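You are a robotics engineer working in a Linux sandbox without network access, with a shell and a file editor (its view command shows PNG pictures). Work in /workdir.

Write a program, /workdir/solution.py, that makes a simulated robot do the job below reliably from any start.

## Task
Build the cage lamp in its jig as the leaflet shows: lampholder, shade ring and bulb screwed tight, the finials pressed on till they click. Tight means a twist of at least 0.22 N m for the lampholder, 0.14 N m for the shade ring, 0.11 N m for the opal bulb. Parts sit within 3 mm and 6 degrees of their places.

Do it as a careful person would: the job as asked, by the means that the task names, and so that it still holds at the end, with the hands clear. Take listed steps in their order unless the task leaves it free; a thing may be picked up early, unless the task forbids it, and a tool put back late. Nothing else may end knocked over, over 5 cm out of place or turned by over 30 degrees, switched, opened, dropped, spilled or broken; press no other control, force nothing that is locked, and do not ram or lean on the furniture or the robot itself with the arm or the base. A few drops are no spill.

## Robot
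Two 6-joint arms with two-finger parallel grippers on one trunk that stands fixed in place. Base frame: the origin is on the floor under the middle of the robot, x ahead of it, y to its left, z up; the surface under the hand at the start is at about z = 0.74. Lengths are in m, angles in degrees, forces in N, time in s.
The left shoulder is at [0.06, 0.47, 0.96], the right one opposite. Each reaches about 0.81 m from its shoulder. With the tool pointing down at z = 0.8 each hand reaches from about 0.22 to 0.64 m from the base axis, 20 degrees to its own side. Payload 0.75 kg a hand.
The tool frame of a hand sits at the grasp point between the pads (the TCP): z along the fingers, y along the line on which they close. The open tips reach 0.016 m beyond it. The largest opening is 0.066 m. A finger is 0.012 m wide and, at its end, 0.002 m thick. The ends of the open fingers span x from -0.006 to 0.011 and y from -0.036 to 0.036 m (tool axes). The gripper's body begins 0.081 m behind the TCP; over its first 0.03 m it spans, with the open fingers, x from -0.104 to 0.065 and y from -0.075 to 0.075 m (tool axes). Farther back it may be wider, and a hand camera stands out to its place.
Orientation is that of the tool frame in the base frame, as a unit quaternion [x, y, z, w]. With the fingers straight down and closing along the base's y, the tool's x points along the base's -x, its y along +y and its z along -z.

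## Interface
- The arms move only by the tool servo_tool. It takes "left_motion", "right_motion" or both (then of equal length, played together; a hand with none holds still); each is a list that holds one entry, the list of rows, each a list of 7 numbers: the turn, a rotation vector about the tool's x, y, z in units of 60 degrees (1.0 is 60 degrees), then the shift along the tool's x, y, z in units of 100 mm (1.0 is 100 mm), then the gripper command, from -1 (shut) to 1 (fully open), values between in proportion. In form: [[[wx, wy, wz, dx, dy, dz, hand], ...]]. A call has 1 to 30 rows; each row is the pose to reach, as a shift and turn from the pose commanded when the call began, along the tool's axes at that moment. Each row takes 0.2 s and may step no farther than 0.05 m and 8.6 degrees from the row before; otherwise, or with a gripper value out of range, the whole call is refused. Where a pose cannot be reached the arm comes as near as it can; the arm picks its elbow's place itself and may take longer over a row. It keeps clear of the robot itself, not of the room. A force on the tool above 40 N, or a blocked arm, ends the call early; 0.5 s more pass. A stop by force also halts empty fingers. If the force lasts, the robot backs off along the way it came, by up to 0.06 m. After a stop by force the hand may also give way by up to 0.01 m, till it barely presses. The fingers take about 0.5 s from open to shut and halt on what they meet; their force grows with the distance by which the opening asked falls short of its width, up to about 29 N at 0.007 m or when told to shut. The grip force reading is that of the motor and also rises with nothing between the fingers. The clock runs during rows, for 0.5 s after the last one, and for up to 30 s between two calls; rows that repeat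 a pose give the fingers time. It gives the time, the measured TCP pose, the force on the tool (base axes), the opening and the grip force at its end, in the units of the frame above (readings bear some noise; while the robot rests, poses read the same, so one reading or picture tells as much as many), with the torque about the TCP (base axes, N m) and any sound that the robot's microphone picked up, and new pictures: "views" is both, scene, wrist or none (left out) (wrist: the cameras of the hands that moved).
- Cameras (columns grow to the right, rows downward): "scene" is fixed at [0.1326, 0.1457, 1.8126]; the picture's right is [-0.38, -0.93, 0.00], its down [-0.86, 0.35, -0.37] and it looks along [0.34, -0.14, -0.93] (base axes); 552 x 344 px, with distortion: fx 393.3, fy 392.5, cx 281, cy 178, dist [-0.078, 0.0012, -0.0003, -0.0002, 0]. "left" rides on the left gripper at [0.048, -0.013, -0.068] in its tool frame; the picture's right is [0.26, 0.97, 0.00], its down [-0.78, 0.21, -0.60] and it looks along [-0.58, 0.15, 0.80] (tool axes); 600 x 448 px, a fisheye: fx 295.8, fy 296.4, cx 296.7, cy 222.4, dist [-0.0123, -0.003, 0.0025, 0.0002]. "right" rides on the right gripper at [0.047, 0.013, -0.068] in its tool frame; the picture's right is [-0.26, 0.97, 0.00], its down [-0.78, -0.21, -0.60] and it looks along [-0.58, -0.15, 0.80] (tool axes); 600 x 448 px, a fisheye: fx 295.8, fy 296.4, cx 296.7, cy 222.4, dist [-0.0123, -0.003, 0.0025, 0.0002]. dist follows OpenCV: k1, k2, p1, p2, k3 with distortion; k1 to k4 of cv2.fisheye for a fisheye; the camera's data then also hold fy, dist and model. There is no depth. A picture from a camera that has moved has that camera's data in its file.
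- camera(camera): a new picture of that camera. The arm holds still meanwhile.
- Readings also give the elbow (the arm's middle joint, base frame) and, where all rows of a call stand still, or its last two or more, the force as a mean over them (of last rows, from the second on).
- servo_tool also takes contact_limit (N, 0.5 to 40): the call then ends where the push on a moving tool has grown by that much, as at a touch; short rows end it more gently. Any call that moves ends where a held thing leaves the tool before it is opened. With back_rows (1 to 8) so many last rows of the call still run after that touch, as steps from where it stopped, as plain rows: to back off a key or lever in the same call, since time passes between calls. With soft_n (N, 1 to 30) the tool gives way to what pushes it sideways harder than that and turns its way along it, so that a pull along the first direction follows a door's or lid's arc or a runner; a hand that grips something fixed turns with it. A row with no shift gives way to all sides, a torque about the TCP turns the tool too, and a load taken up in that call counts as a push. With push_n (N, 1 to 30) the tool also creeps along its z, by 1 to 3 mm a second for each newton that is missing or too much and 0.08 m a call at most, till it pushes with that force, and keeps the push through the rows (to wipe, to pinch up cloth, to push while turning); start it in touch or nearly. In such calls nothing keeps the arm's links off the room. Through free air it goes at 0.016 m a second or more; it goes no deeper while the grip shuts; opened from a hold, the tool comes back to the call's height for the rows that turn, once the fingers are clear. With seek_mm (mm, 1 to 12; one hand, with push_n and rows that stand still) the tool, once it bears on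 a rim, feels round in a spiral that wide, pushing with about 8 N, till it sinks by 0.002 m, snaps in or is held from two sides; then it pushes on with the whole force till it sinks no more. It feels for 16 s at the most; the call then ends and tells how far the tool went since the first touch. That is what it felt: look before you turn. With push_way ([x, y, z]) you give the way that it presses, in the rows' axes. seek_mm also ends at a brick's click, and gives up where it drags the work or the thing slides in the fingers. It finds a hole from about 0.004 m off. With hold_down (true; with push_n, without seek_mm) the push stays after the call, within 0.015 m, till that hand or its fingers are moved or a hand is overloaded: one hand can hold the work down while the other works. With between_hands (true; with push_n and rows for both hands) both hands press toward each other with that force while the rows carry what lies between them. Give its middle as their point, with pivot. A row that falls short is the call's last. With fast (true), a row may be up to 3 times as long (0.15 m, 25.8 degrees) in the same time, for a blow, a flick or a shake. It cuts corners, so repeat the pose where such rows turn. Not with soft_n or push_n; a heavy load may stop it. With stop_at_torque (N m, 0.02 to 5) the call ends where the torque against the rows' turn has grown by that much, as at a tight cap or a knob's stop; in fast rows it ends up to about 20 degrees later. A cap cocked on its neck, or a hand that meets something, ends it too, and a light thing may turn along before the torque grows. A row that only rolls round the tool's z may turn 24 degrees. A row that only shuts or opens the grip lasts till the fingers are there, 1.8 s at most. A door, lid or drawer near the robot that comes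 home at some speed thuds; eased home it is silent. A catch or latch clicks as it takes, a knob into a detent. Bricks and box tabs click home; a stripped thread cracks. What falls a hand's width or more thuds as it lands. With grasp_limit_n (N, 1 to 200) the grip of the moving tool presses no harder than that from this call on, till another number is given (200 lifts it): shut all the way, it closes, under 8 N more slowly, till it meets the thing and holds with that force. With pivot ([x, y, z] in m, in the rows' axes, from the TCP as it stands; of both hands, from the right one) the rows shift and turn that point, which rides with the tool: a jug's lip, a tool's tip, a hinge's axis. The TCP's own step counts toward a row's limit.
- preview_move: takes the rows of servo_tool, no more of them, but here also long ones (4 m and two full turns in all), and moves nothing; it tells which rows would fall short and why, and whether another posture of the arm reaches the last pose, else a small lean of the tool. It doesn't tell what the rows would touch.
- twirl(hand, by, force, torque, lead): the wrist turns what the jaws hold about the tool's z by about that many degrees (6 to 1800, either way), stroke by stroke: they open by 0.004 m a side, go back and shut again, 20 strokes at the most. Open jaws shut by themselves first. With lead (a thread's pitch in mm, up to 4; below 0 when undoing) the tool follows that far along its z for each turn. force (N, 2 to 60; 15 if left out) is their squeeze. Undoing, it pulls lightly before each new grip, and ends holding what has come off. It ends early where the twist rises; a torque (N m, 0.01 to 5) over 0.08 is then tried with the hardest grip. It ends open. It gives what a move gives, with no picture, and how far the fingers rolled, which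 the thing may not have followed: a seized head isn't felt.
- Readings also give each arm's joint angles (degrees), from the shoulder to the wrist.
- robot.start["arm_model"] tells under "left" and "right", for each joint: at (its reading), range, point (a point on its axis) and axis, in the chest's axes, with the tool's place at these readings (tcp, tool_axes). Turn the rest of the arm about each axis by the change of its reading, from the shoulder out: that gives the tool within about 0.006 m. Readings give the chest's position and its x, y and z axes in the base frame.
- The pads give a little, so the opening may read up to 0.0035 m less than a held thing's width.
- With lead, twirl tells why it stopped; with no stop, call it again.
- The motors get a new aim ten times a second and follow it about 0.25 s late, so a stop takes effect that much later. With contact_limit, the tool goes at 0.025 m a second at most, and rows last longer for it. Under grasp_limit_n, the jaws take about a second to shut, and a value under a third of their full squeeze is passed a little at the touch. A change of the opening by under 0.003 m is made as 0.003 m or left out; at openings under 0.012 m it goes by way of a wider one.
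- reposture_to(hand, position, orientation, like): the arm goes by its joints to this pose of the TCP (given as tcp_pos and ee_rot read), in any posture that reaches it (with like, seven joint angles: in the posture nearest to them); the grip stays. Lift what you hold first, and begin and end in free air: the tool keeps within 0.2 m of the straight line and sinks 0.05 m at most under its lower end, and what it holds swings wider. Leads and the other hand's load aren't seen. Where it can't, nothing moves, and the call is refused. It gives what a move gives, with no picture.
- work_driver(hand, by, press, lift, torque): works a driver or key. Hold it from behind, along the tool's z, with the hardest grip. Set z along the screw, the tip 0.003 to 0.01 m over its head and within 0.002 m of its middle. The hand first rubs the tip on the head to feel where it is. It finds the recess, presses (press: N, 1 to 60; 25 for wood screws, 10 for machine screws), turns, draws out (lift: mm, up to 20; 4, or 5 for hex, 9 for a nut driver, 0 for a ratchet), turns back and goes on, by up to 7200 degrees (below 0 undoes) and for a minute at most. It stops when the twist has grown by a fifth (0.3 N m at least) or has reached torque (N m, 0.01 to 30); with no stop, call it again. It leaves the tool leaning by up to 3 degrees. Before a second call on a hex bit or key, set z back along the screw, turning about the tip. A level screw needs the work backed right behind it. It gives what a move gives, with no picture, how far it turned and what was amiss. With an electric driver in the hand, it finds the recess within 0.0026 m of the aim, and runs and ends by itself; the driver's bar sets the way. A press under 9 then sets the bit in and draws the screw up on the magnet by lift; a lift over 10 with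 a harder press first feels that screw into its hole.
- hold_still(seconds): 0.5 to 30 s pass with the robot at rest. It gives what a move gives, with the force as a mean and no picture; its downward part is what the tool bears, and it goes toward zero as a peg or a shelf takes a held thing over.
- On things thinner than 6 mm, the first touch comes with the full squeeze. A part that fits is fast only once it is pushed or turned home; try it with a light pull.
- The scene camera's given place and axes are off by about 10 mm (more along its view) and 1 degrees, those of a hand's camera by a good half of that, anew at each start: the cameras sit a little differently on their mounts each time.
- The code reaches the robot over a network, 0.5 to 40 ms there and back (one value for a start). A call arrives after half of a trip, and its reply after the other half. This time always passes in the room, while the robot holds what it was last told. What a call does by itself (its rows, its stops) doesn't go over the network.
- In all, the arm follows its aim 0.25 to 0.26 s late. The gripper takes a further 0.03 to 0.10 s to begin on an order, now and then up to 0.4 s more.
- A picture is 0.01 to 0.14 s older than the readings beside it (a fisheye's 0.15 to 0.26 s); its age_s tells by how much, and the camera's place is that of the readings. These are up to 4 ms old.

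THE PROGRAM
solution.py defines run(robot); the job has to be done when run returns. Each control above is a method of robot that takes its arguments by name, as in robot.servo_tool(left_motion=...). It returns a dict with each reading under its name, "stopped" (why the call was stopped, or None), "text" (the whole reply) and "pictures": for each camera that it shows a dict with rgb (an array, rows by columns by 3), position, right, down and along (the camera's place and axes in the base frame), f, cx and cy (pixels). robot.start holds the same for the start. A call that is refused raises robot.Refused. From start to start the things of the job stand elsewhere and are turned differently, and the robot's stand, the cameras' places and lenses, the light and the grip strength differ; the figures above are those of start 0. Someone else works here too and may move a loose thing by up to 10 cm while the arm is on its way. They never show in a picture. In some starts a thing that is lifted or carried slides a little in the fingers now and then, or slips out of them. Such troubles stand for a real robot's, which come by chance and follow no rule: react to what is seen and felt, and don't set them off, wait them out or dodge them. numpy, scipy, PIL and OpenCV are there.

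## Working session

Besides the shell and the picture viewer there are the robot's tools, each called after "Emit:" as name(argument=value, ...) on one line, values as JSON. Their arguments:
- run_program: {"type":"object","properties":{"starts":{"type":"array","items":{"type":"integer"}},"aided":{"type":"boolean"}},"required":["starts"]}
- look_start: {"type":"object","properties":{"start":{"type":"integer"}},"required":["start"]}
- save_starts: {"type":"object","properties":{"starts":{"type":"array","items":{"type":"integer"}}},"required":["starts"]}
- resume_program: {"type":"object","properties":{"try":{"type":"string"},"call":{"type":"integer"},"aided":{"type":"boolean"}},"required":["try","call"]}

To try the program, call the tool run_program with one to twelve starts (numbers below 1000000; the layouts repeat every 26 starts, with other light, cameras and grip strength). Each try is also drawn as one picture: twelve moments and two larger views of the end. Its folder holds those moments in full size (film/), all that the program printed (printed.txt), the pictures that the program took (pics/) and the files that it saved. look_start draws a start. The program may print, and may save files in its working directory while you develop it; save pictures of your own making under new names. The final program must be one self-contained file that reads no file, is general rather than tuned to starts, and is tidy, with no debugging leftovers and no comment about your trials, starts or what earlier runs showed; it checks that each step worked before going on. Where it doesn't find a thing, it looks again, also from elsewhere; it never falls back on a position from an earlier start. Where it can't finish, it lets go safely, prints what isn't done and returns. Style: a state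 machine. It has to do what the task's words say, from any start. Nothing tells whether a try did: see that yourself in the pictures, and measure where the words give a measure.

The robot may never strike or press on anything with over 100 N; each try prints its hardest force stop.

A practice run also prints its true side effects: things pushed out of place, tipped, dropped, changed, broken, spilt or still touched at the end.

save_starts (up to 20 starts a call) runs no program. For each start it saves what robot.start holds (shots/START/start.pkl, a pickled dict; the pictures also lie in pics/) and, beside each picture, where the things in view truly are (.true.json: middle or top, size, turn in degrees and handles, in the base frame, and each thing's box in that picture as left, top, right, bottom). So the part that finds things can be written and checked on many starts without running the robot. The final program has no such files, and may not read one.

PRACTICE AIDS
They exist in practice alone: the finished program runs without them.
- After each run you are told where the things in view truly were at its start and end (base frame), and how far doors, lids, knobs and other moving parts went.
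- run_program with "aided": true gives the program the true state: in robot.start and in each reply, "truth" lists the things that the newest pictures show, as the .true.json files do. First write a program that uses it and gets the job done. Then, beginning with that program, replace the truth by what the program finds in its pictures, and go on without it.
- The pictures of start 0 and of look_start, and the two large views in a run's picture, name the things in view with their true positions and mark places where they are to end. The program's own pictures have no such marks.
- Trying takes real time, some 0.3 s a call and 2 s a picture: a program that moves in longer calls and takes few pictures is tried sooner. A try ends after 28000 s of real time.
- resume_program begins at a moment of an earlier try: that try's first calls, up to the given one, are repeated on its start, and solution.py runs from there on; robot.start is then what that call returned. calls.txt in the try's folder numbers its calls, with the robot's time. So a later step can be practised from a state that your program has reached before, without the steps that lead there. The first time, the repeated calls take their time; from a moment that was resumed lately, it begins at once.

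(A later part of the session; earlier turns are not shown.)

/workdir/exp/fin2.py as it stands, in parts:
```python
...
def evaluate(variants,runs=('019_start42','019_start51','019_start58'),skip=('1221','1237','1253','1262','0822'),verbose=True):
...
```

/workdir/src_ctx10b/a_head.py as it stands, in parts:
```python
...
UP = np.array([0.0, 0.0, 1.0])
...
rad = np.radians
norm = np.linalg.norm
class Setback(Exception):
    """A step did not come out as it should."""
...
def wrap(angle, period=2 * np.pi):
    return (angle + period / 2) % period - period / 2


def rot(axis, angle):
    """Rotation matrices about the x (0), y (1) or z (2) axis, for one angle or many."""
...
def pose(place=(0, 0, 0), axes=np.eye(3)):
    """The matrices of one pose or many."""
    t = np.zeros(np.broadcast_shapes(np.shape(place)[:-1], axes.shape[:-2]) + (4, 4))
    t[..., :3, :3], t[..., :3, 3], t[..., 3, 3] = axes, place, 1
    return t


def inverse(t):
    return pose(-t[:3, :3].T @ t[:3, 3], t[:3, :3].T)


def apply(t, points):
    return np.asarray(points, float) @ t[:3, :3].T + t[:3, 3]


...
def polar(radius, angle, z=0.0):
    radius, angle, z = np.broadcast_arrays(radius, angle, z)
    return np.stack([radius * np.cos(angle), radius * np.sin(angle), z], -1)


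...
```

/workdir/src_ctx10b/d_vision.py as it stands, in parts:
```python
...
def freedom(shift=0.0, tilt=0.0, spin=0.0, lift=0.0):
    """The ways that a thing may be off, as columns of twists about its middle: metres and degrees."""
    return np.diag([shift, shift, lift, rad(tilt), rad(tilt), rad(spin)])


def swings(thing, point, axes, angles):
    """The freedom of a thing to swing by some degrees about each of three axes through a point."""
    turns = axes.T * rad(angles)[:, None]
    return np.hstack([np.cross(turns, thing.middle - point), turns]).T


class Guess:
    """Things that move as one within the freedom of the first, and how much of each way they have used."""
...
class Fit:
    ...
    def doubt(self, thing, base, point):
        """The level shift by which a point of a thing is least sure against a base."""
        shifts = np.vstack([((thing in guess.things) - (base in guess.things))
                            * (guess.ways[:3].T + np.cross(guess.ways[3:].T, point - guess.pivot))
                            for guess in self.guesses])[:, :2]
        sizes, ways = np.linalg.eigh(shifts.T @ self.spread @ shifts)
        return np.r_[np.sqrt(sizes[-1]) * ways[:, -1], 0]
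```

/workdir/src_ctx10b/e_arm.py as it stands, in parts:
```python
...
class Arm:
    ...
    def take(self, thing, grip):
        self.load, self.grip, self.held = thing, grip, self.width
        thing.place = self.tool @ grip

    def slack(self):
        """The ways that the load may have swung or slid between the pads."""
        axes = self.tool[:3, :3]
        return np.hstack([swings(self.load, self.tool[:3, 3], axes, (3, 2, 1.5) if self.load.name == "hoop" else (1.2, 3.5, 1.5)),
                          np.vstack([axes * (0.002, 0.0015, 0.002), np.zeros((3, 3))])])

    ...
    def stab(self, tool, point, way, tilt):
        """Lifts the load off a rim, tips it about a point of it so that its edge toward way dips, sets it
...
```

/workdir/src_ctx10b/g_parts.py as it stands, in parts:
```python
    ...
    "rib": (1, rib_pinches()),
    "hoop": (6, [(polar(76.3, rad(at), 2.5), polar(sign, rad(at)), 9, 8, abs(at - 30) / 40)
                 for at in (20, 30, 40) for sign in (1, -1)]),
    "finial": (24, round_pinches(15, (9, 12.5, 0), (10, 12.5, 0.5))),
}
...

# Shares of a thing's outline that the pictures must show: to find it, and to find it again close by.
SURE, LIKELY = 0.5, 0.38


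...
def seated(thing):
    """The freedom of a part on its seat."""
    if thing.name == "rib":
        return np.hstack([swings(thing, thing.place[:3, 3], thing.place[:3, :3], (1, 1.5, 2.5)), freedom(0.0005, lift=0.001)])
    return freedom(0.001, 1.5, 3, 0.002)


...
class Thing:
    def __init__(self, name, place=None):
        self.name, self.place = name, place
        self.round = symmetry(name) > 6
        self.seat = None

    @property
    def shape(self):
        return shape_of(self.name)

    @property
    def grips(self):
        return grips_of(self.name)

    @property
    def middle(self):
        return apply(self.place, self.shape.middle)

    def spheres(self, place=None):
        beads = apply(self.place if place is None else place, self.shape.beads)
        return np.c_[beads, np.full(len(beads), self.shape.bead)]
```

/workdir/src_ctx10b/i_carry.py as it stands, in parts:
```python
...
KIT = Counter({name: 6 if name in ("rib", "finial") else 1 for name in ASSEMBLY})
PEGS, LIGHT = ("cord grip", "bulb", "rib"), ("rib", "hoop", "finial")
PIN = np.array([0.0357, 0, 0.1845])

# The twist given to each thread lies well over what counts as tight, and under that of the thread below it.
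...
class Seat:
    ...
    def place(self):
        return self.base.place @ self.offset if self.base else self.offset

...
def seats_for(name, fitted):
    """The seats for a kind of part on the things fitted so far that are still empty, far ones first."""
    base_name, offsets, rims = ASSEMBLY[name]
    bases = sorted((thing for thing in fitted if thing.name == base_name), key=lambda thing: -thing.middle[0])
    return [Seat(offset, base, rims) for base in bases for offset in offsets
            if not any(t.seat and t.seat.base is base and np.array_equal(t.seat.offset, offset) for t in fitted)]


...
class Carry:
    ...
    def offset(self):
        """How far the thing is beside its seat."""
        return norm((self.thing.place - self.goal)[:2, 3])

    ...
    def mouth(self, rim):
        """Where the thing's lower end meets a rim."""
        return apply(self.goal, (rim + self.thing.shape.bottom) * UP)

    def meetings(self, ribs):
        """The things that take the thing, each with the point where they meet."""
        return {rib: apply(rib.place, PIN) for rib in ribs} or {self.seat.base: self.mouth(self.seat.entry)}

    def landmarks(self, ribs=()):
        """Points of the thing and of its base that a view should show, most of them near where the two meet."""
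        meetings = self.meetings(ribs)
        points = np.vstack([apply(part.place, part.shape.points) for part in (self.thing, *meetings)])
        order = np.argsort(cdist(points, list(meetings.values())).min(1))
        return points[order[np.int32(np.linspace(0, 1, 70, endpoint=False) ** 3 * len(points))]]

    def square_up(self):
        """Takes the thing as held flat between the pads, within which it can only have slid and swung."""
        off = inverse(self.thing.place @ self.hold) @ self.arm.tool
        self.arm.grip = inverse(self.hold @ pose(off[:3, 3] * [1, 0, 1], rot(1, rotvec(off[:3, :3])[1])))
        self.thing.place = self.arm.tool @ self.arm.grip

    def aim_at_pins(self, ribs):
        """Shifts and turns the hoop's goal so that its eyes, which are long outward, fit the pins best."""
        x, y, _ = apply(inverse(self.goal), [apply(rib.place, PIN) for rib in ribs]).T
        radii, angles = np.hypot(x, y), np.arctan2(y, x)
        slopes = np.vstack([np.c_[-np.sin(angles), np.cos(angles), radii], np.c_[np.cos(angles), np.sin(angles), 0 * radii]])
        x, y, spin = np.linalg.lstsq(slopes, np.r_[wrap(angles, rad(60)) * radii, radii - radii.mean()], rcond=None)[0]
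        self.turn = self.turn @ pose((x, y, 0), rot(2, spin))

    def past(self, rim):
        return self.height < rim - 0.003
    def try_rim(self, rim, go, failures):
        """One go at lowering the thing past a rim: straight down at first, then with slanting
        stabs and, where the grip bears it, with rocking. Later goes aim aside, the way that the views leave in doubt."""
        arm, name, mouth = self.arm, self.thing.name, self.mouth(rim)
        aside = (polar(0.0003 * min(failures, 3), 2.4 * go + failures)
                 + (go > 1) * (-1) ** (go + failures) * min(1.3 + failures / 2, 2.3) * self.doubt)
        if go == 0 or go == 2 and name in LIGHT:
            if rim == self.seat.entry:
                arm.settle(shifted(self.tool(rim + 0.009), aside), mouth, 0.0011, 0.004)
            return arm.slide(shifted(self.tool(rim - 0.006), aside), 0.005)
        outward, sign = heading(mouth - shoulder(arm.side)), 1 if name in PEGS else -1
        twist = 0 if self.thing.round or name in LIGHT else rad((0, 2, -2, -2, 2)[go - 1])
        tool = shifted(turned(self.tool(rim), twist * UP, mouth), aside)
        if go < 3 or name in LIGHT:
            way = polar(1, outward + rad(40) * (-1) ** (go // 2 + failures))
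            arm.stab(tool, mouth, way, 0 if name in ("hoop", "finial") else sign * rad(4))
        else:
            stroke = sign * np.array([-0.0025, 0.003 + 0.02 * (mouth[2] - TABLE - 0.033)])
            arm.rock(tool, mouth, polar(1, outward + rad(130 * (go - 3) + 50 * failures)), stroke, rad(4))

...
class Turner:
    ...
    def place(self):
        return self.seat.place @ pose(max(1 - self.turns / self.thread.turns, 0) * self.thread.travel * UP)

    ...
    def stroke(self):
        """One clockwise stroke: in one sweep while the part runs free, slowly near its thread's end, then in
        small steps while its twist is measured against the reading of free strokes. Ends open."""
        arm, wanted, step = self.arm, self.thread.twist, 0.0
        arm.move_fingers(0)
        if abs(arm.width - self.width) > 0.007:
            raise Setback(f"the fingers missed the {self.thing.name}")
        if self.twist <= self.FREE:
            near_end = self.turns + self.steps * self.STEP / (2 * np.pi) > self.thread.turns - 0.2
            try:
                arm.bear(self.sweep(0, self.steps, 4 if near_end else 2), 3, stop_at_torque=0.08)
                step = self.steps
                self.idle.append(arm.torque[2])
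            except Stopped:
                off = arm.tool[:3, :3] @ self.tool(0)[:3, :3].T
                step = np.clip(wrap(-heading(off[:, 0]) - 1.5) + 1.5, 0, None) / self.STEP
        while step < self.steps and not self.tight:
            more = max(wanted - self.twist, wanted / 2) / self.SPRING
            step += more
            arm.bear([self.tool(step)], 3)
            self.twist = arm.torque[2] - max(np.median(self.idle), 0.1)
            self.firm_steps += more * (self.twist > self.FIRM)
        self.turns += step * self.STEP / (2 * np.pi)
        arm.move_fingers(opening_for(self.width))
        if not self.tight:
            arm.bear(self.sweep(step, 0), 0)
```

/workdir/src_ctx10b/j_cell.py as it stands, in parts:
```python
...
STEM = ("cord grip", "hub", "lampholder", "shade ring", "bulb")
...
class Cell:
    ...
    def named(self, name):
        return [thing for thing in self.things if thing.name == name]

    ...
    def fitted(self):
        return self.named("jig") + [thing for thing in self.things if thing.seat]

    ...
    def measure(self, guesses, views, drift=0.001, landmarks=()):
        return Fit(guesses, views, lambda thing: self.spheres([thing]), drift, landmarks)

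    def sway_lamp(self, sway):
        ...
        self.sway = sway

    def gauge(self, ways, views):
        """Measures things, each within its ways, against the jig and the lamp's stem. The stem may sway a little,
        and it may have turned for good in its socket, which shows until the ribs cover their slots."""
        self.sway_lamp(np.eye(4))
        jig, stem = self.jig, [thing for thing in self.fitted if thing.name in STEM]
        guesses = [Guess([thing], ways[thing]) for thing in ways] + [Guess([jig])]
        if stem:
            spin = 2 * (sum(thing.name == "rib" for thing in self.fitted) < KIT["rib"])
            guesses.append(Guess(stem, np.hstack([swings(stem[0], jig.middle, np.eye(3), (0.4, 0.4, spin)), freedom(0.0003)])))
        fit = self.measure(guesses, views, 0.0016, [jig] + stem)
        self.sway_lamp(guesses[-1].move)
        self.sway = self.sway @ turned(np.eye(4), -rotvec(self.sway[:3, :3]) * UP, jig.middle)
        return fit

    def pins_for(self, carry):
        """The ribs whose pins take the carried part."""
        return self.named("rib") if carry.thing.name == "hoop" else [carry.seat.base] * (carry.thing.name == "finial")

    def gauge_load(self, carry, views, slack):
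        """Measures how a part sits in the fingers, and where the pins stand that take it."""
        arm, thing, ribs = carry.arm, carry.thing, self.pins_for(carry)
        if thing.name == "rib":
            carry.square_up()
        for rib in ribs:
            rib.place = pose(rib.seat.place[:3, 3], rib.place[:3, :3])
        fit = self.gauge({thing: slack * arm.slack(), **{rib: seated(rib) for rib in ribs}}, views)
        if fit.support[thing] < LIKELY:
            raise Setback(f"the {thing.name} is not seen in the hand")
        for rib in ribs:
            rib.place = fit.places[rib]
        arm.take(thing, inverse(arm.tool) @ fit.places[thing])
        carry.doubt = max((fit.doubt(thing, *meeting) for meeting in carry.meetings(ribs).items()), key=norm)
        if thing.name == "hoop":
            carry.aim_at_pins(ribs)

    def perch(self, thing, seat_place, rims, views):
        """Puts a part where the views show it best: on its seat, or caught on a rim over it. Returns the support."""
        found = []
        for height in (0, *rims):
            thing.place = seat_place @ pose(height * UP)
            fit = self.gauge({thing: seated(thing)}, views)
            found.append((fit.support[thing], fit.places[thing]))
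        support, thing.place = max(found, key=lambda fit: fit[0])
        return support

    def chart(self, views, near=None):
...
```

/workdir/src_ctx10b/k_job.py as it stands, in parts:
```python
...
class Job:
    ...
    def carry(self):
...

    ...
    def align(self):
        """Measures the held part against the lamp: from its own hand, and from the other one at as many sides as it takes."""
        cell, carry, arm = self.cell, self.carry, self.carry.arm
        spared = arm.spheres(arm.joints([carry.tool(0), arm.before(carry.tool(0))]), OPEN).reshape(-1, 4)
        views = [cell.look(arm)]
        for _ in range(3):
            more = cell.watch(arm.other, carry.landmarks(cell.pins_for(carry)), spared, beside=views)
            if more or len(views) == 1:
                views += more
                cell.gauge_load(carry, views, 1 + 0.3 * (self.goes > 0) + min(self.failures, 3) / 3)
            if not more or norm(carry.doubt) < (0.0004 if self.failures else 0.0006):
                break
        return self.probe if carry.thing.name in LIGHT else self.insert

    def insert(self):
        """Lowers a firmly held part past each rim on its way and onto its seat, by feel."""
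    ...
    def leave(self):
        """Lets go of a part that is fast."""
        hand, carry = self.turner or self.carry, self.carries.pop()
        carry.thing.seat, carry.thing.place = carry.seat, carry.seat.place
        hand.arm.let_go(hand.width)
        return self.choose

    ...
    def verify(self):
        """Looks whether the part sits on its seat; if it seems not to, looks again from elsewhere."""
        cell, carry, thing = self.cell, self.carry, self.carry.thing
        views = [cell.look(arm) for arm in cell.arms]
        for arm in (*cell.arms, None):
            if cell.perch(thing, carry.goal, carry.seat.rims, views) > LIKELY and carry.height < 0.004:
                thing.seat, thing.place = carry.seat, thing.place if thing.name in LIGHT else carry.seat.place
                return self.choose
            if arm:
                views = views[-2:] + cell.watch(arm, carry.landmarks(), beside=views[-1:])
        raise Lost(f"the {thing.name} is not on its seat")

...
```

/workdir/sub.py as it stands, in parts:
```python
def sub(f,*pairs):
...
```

```bash
cd /workdir; export OMP_NUM_THREADS=1; cp -r src src_019; python - <<'E'
from sub import sub
# --- gauge
sub('src/j_cell.py',
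'''        """Measures things, each within its ways, against the jig and the lamp's stem. The stem may sway a little,
        and it may have turned for good in its socket, which shows until the ribs cover their slots."""
        self.sway_lamp(np.eye(4))
        jig, stem = self.jig, [thing for thing in self.fitted if thing.name in STEM]
        guesses = [Guess([thing], ways[thing]) for thing in ways] + [Guess([jig])]
        if stem:
            spin = 2 * (sum(thing.name == "rib" for thing in self.fitted) < KIT["rib"])
            guesses.append(Guess(stem, np.hstack([swings(stem[0], jig.middle, np.eye(3), (0.4, 0.4, spin)), freedom(0.0003)])))
        fit = self.measure(guesses, views, 0.0016, [jig] + stem)
''','''        """Measures things, each within its ways, against the jig and the lamp, or against the hoop once that is on.
        The lamp may sway a little, and it may have turned for good in its socket."""
        self.sway_lamp(np.eye(4))
        jig, guesses = self.jig, [Guess([thing], ways[thing]) for thing in ways]
        hoop = [thing for thing in self.named("hoop") if thing.seat]
        if hoop:
            return self.measure(guesses + [Guess(hoop, freedom(0.001, 0.3, 1))], views, 0.002, hoop)
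        stem = [thing for thing in self.fitted if thing.name in STEM]
        cage = [] if seats_for("rib", self.fitted) else [thing for thing in self.named("rib") if thing.seat]
        guesses.append(Guess([jig]))
        if stem:
            guesses.append(Guess(stem + cage, np.hstack([swings(stem[0], jig.middle, np.eye(3), (0.4, 0.4, 2)), freedom(0.0003)])))
        fit = self.measure(guesses, views, 0.0016, [jig] + stem + cage)
''',
'''    def pins_for(self, carry):
        """The ribs whose pins take the carried part."""
        return self.named("rib") if carry.thing.name == "hoop" else [carry.seat.base] * (carry.thing.name == "finial")

    def gauge_load(self, carry, views, slack):
        """Measures how a part sits in the fingers, and where the pins stand that take it."""
        arm, thing, ribs = carry.arm, carry.thing, self.pins_for(carry)
        if thing.name == "rib":
            carry.square_up()
        for rib in ribs:
            rib.place = pose(rib.seat.place[:3, 3], rib.place[:3, :3])
        fit = self.gauge({thing: slack * arm.slack(), **{rib: seated(rib) for rib in ribs}}, views)
        if fit.support[thing] < LIKELY:
            raise Setback(f"the {thing.name} is not seen in the hand")
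        for rib in ribs:
            rib.place = fit.places[rib]
        arm.take(thing, inverse(arm.tool) @ fit.places[thing])
        carry.doubt = max((fit.doubt(thing, *meeting) for meeting in carry.meetings(ribs).items()), key=norm)
        if thing.name == "hoop":
            carry.aim_at_pins(ribs)
''','''    def gauge_load(self, carry, views, slack):
        """Measures how a part sits in the fingers and, for a finial, how its rib leans."""
        arm, thing, base = carry.arm, carry.thing, carry.seat.base
        if thing.name == "rib":
            carry.square_up()
        ways = {thing: slack * arm.slack()}
        if base.name == "rib":
            base.place = base.seat.rest
            ways[base] = swings(base, base.place[:3, 3], base.place[:3, :3], (0.6, 0.3, 1.5))
        fit = self.gauge(ways, views)
        if fit.support[thing] < LIKELY:
            raise Setback(f"the {thing.name} is not seen in the hand")
        if base in ways:
            base.place = fit.places[base]
        arm.take(thing, inverse(arm.tool) @ fit.places[thing])
        carry.doubt = fit.doubt(thing, base, carry.mouth(carry.seat.entry))
''',
'''            found.append((fit.support[thing], fit.places[thing]))
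''','''            found.append((fit.support[thing], fit.places[thing]))
            if fit.support[thing] > PLAIN_TO_SEE:
                break
''')
sub('src/g_parts.py','''# Shares of a thing's outline that the pictures must show: to find it, and to find it again close by.
SURE, LIKELY = 0.5, 0.38
''','''# Shares of a thing's outline that the pictures must show: to look no further, to find it, and to find it again close by.
PLAIN_TO_SEE, SURE, LIKELY = 0.62, 0.5, 0.38
''',
'''    "hoop": (6, [(polar(76.3, rad(at), 2.5), polar(sign, rad(at)), 9, 8, abs(at - 30) / 40)
                 for at in (20, 30, 40) for sign in (1, -1)]),
''','''    "hoop": (6, [(polar(76.3, rad(at), 2.5), polar(sign, rad(at)), 9, depth, cost + abs(at - 30) / 40)
                 for at in (20, 30, 40) for sign in (1, -1) for depth, cost in ((8, 0), (11.5, 1), (15, 3))]),
''')
sub('src/i_carry.py','''PIN = np.array([0.0357, 0, 0.1845])
''','''RIB_SAG = pose(axes=rot(1, rad(1.1)))
''',
'''    @property
    def axis(self):
        return self.base.place[:3, 2] if self.base else UP
''','''    @property
    def rest(self):
        """The pose in which the part comes to rest: a rib leans outward as far as its slot lets it."""
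        return self.place @ RIB_SAG if self.offset[0, 3] and self.base.name == "hub" else self.place

    @property
    def axis(self):
        return self.base.place[:3, 2] if self.base else UP
''',
'''    def meetings(self, ribs):
        """The things that take the thing, each with the point where they meet."""
        return {rib: apply(rib.place, PIN) for rib in ribs} or {self.seat.base: self.mouth(self.seat.entry)}

    def landmarks(self, ribs=()):
        """Points of the thing and of its base that a view should show, most of them near where the two meet."""
        meetings = self.meetings(ribs)
        points = np.vstack([apply(part.place, part.shape.points) for part in (self.thing, *meetings)])
        order = np.argsort(cdist(points, list(meetings.values())).min(1))
''','''    def landmarks(self):
        """Points of the thing and of its base that a view should show, most of them near where the two meet."""
        points = np.vstack([apply(part.place, part.shape.points) for part in (self.thing, self.seat.base)])
        order = np.argsort(norm(points - self.mouth(self.seat.entry), axis=1))
''',
'''    def aim_at_pins(self, ribs):
        """Shifts and turns the hoop's goal so that its eyes, which are long outward, fit the pins best."""
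        x, y, _ = apply(inverse(self.goal), [apply(rib.place, PIN) for rib in ribs]).T
        radii, angles = np.hypot(x, y), np.arctan2(y, x)
        slopes = np.vstack([np.c_[-np.sin(angles), np.cos(angles), radii], np.c_[np.cos(angles), np.sin(angles), 0 * radii]])
        x, y, spin = np.linalg.lstsq(slopes, np.r_[wrap(angles, rad(60)) * radii, radii - radii.mean()], rcond=None)[0]
        self.turn = self.turn @ pose((x, y, 0), rot(2, spin))

''','',
'''        if go == 0 or go == 2 and name in LIGHT:
''','''        if go == 0 or name in ("hoop", "finial") or go == 2 and name == "rib":
''',
'''            arm.stab(tool, mouth, way, 0 if name in ("hoop", "finial") else sign * rad(4))
''','''            arm.stab(tool, mouth, way, sign * rad(4))
''',
'''3, stop_at_torque=0.08)''','''3, stop_at_torque=0.08 if near_end else 0.25)''')
sub('src/k_job.py','carry.landmarks(cell.pins_for(carry))','carry.landmarks()',
'''thing.seat, thing.place = carry.seat, thing.place if thing.name in LIGHT else carry.seat.place''','''thing.seat, thing.place = carry.seat, carry.seat.rest''')
E
grep -n "PIN" src/*.py exp/*.py | head; cat dev.py | head -30
```

```text
exp/fin2.py:3:def rel(fit,f,rib): return (fit.places[f][:3,3]-apply(fit.places[rib],PIN))*1e3
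exp/fin2.py:35:        row=dpics(d,half,size=size,centre=apply(rib.place,PIN)); ims+=row+[row[0]*0]*(4-len(row))
import glob,pickle,time,sys,os
for f in sorted(glob.glob('/workdir/src/[a-y]_*.py')): exec(compile(open(f).read(),f,'exec'))
np.set_printoptions(linewidth=220,suppress=True,precision=2)
def old_views(run,links,tags=None):
    L=[o for o in pickle.load(open(run+'/log.pkl','rb')) if o['pictures'] and 'time_s' in o and (tags is None or o['tag'] in tags)]
    for s,l in links.items():
        if l.mount is None:
            m=[inverse(told_pose(o,s))@told_camera(o['pictures'][s]) for o in L if o['side']==s]
            l.mount=pose(np.mean([a[:3,3] for a in m],0),Rotation.from_matrix([a[:3,:3] for a in m]).mean().as_matrix())
    V=[]
    for o in L:
        v=View(links[o['side']],o['pictures'][o['side']],o[o['side']+'_width']); v.o=o; V.append(v)
    return V
def show_err(l):
    e=l.errors; print(l.side,'off',np.degrees(e[:6]),'tilt',np.degrees(e[6:8]),'shift',e[8:11]*1e3,'cam',np.degrees(e[11:14]),e[14:]*1e3)
def plane(v,o,u,w,half,size=500,gamma=0.7,tick=0.01,hw=None):
    """picture of plane through o; u right, w up"""
    hw=hw or half; n=int(size*hw/half)
    a=(np.arange(n)+0.5)/n*2*hw-hw; b=(np.arange(size)+0.5)/size*2*half-half
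    P=np.array(o)+a[None,:,None]*np.array(u)-b[:,None,None]*np.array(w)
    px=v.project(P).astype(np.float32); im=cv2.remap(v.rgb,px,None,cv2.INTER_CUBIC)
    im=np.ascontiguousarray((255*(np.clip(im,0,255)/255)**gamma).astype(np.uint8)[...,::-1]); ov=im.copy()
    for k in range(-int(max(half,hw)/tick),int(max(half,hw)/tick)+1):
        x=int((k*tick+hw)/(2*hw)*n); y=int((half-k*tick)/(2*half)*size); c=(0,0,255) if k==0 else (255,100,0)
        cv2.line(ov,(x,0),(x,size),c); cv2.line(ov,(0,y),(n,y),c)
        if k%(1 if half/tick<7 else 2)==0:
            cv2.putText(im,'%g'%round(k*tick*1e3),(x+2,12),0,0.4,(0,120,0)); cv2.putText(im,'%g'%round(k*tick*1e3),(2,y-2),0,0.4,(0,120,0))
    return cv2.addWeighted(im,0.7,ov,0.3,0)
def grid(ims,cols,out='/workdir/v/a.png'):
    h=max(i.shape[0] for i in ims); w=max(i.shape[1] for i in ims)
```

```bash
cd /workdir; export OMP_NUM_THREADS=1; python - <<'E'
from sub import sub
sub('src/i_carry.py','''RIB_SAG = pose(axes=rot(1, rad(1.1)))
''','','''    @property
    def rest(self):
        """The pose in which the part comes to rest: a rib leans outward as far as its slot lets it."""
        return self.place @ RIB_SAG if self.offset[0, 3] and self.base.name == "hub" else self.place

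''','')
sub('src/g_parts.py','''    def spheres(self, place=None):
''','''    def sit_on(self, seat):
        """Takes the thing as fitted. A rib leans outward as far as its slot lets it."""
        self.seat, self.place = seat, seat.place @ pose(axes=rot(1, rad(1.1) * (self.name == "rib")))

    def spheres(self, place=None):
''')
sub('src/j_cell.py','base.place = base.seat.rest','base.sit_on(base.seat)')
sub('src/k_job.py','thing.seat, thing.place = carry.seat, carry.seat.rest','thing.sit_on(carry.seat)',
'carry.thing.seat, carry.thing.place = carry.seat, carry.seat.place','carry.thing.sit_on(carry.seat)')
E
cat > exp/fin3.py <<'E'
import sys; sys.path.insert(0,'/workdir/exp')
from fin2 import *
import fin2
fin2.PIN=PIN=np.array([0.0357, 0, 0.1845])
def prep(c):
    for t in c.fitted[1:]:
        if t.name in('rib','hoop'): t.sit_on(t.seat)
def mk(name,sw,hf,dr,sl=1.0,rounds=1):
    def v(c,arm,f,rib,V):
        prep(c); hoop=c.named('hoop')[0]
        G=[Guess([f],arm.slack()*sl),Guess([rib],swings(rib,rib.place[:3,3],rib.place[:3,:3],sw)),Guess([hoop],freedom(*hf))]
        return c.measure(G,V,dr,[hoop])
    v.__name__=name; return v
if __name__=='__main__':
    evaluate([mk('a',(.6,.3,1.5),(.001,.3,1),.002),mk('b',(.8,.5,1.5),(.001,.3,1.5),.002,1.3),mk('c',(.8,.3,1.5),(.0006,.3,1.5),.0025,1.3)])
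E
time python exp/fin3.py
```

```text
42 1112 | [-0.1 1.6 11.1] [0.8 0.9 1.1] f0.67 r0.80 | [-0. 1.5 11.1] [1.1 1.4 1.2] f0.67 r0.80 | [ 0.1 1.5 11.1] [0.9 1.1 1.4] f0.66 r0.80
42 1131 | [ 0.8 -0.2 13.7] [1. 1.2 0.9] f0.74 r0.79 | [ 0.8 -0.3 13.6] [1.1 1.8 0.9] f0.74 r0.79 | [ 0.8 -0.3 13.7] [1.2 1.6 1.4] f0.74 r0.79
42 1143 | [ 1. 1.2 11.9] [0.2 0.6 1.6] f0.82 r0.77 | [ 1. 1.1 11.9] [0.9 0.6 1.8] f0.82 r0.77 | [ 0.9 1.1 11.9] [0.1 0.7 1.7] f0.82 r0.77
42 1152 | [ 3.7 0.6 10.9] [0.2 0.4 0.4] f0.83 r0.81 | [ 3.7 0.6 10.9] [0.2 0.4 0.3] f0.83 r0.81 | [ 3.6 0.6 10.9] [0.2 0.5 1. ] f0.83 r0.80
42 1172 | [-2.1 -0.9 12.6] [0.6 1. 0.8] f0.86 r0.78 | [-2.2 -0.8 12.6] [0.7 1.1 0.8] f0.87 r0.79 | [-2.1 -0.9 12.6] [0.6 1. 0.8] f0.87 r0.78
42 1196 | [ 1.4 -4.4 10.7] [0.4 1.2] f0.80 r0.76 | [ 1.5 -4.9 10.4] [1.8 1. ] f0.80 r0.77 | [ 1.4 -4.1 10.7] [0.3 0.8] f0.80 r0.77
42 1297 | [-0.9 0.1 13.4] [0.3 0.3 0.8] f0.82 r0.75 | [-0.8 -0.2 13.2] [0.4 0.4 0.7] f0.81 r0.75 | [-0.9 0.1 13.3] [0.4 0.4 0.8] f0.81 r0.75
42 1306 | [1.1 1.6 9.6] [1.2 0.6 0.8] f0.76 r0.75 | [1.2 1.6 9.5] [0.9 0.6 0.9] f0.76 r0.74 | [1. 1.8 9.6] [1.1 0.4 0.9] f0.76 r0.74
42 1329 | [-2.6 -3.4 9.1] [0.5 0.1] f0.79 r0.85 | [-2.6 -3.4 9.1] [3. 0.1] f0.79 r0.85 | [-2.6 -3.4 9. ] [0.6 0.2] f0.79 r0.85
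42 1348 | [-1.5 2.1 9.4] [0.3 0.1] f0.81 r0.63 | [-1.5 2.1 9.4] [0.3 0.3] f0.80 r0.63 | [-1.5 2.2 9.4] [0.3 0.1] f0.82 r0.63
51 0681 | [-0.2 0.4 7.5] [0.5 0.4 1. ] f0.64 r0.81 | [-0.4 0.6 8.8] [1.7 1.7 2.2] f0.70 r0.81 | [-0.4 0.5 8.6] [1.5 1.6 2.1] f0.69 r0.81
51 0701 | [-3.5 0.1 9.8] [0.4 0.4 0.3] f0.83 r0.77 | [-3.6 0.1 9.7] [0.4 0.4 0.3] f0.82 r0.77 | [-3.6 0.1 9.7] [0.4 0.4 0.3] f0.82 r0.77
51 0719 | [-2. 2.1 6. ] [0.2 0.3] f0.84 r0.79 | [-2. 2.1 6. ] [0.2 0.3] f0.84 r0.79 | [-2. 2.1 6. ] [0.2 0.3] f0.83 r0.79
51 0736 | [-1.4 -0.5 11.9] [0.5 0.3 0.1] f0.86 r0.77 | [-1.4 -0.5 11.9] [0.6 0.7 0.2] f0.86 r0.77 | [-1.4 -0.6 11.9] [0.3 0.1 0.2] f0.86 r0.77
51 0761 | [ 1.1 3.6 10.3] [1. 1.1] f0.79 r0.66 | [ 1.1 3.5 10.3] [1.1 1.3] f0.78 r0.66 | [ 1.1 3.5 10.3] [1.1 1.5] f0.78 r0.66
51 0790 | [-4. 2.6 10. ] [0.7 0.2 0.8] f0.83 r0.72 | [-4.1 2.6 10. ] [0.7 0.1 0.8] f0.82 r0.72 | [-4.1 2.6 10. ] [0.6 0.3 0.8] f0.82 r0.72
58 0793 | [ 0.2 -0.6 10.3] [0.1 0.3] f0.82 r0.80 | [ 0.2 -0.6 10.3] [0.1 0.3] f0.82 r0.80 | [ 0.3 -0.6 10.1] [0.1 0.3] f0.81 r0.79
58 0811 | [-1.2 -0.1 10.9] [0.4 0.4] f0.81 r0.76 | [-1.2 -0.1 10.9] [0.4 0.5] f0.82 r0.76 | [-1.2 -0.1 10.8] [0.1 0.4] f0.81 r0.75
58 0852 | [-1.7 0.5 10.7] [1.6 0.9 1.9] f0.55 r0.79 | [-1.3 1.4 9.6] [2.6 0.5 0.3] f0.56 r0.78 | [-1.4 0.9 10.3] [1.1 0.5 1.1] f0.54 r0.77
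58 0865 | [-1.8 -4.2 13.9] [3.5 2.6 0.7] f0.62 r0.74 | [-2.1 -4.2 13.9] [3.7 4.5 0.8] f0.59 r0.74 | [-2.1 -4.4 14. ] [4. 4.6 0.7] f0.63 r0.74
58 0873 | [ 1.5 0.7 11.1] [0.6 3.1 1.1] f0.60 r0.73 | [ 1.7 0.9 11.1] [0.9 3.1 1. ] f0.60 r0.74 | [ 1.4 0.4 11.4] [0.7 3.8 1.8] f0.61 r0.73
58 0883 | [ 4.9 -3.5 6.3] [0.3 0.4] f0.73 r0.73 | [ 5.1 -3.7 6.2] [0.4 0.6] f0.73 r0.74 | [ 4.9 -3.5 6.3] [0.2 0.6] f0.73 r0.73
58 0890 | [-3.2 3.2 14.7] [0.8 0.5] f0.66 r0.73 | [-3.2 3.2 14.5] [0.4 0.6] f0.70 r0.74 | [-3.3 3.2 14.5] [0.5 0.4] f0.70 r0.73
58 0899 | [ 0.8 -2.6 9.6] [0.5 5.9 4.5] f0.60 r0.78 | [ 0.7 -2.6 9.7] [1. 6.1 5.7] f0.60 r0.78 | [ 1. -2.5 9.5] [1. 5.6 4.4] f0.60 r0.78
58 0908 | [3.1 2. 7.6] [1.2 0.8] f0.63 r0.80 | [3.1 1.9 7.6] [0.8 0.3] f0.63 r0.80 | [3.1 2.1 7.5] [0.9 0.7] f0.63 r0.80
58 0917 | [ 1.5 -0.2 11. ] [0.8 5.3] f0.64 r0.77 | [ 1.6 -0.6 10.9] [1.5 5.4] f0.62 r0.76 | [ 1.7 -0.6 11.2] [1.3 5.5] f0.62 r0.76
a median 0.62 mean 0.96 >1.5: 9 of 67
b median 0.76 mean 1.18 >1.5: 15 of 67
c median 0.70 mean 1.08 >1.5: 12 of 67
real	0m50.004s
user	0m47.309s
sys	0m0.446s
```

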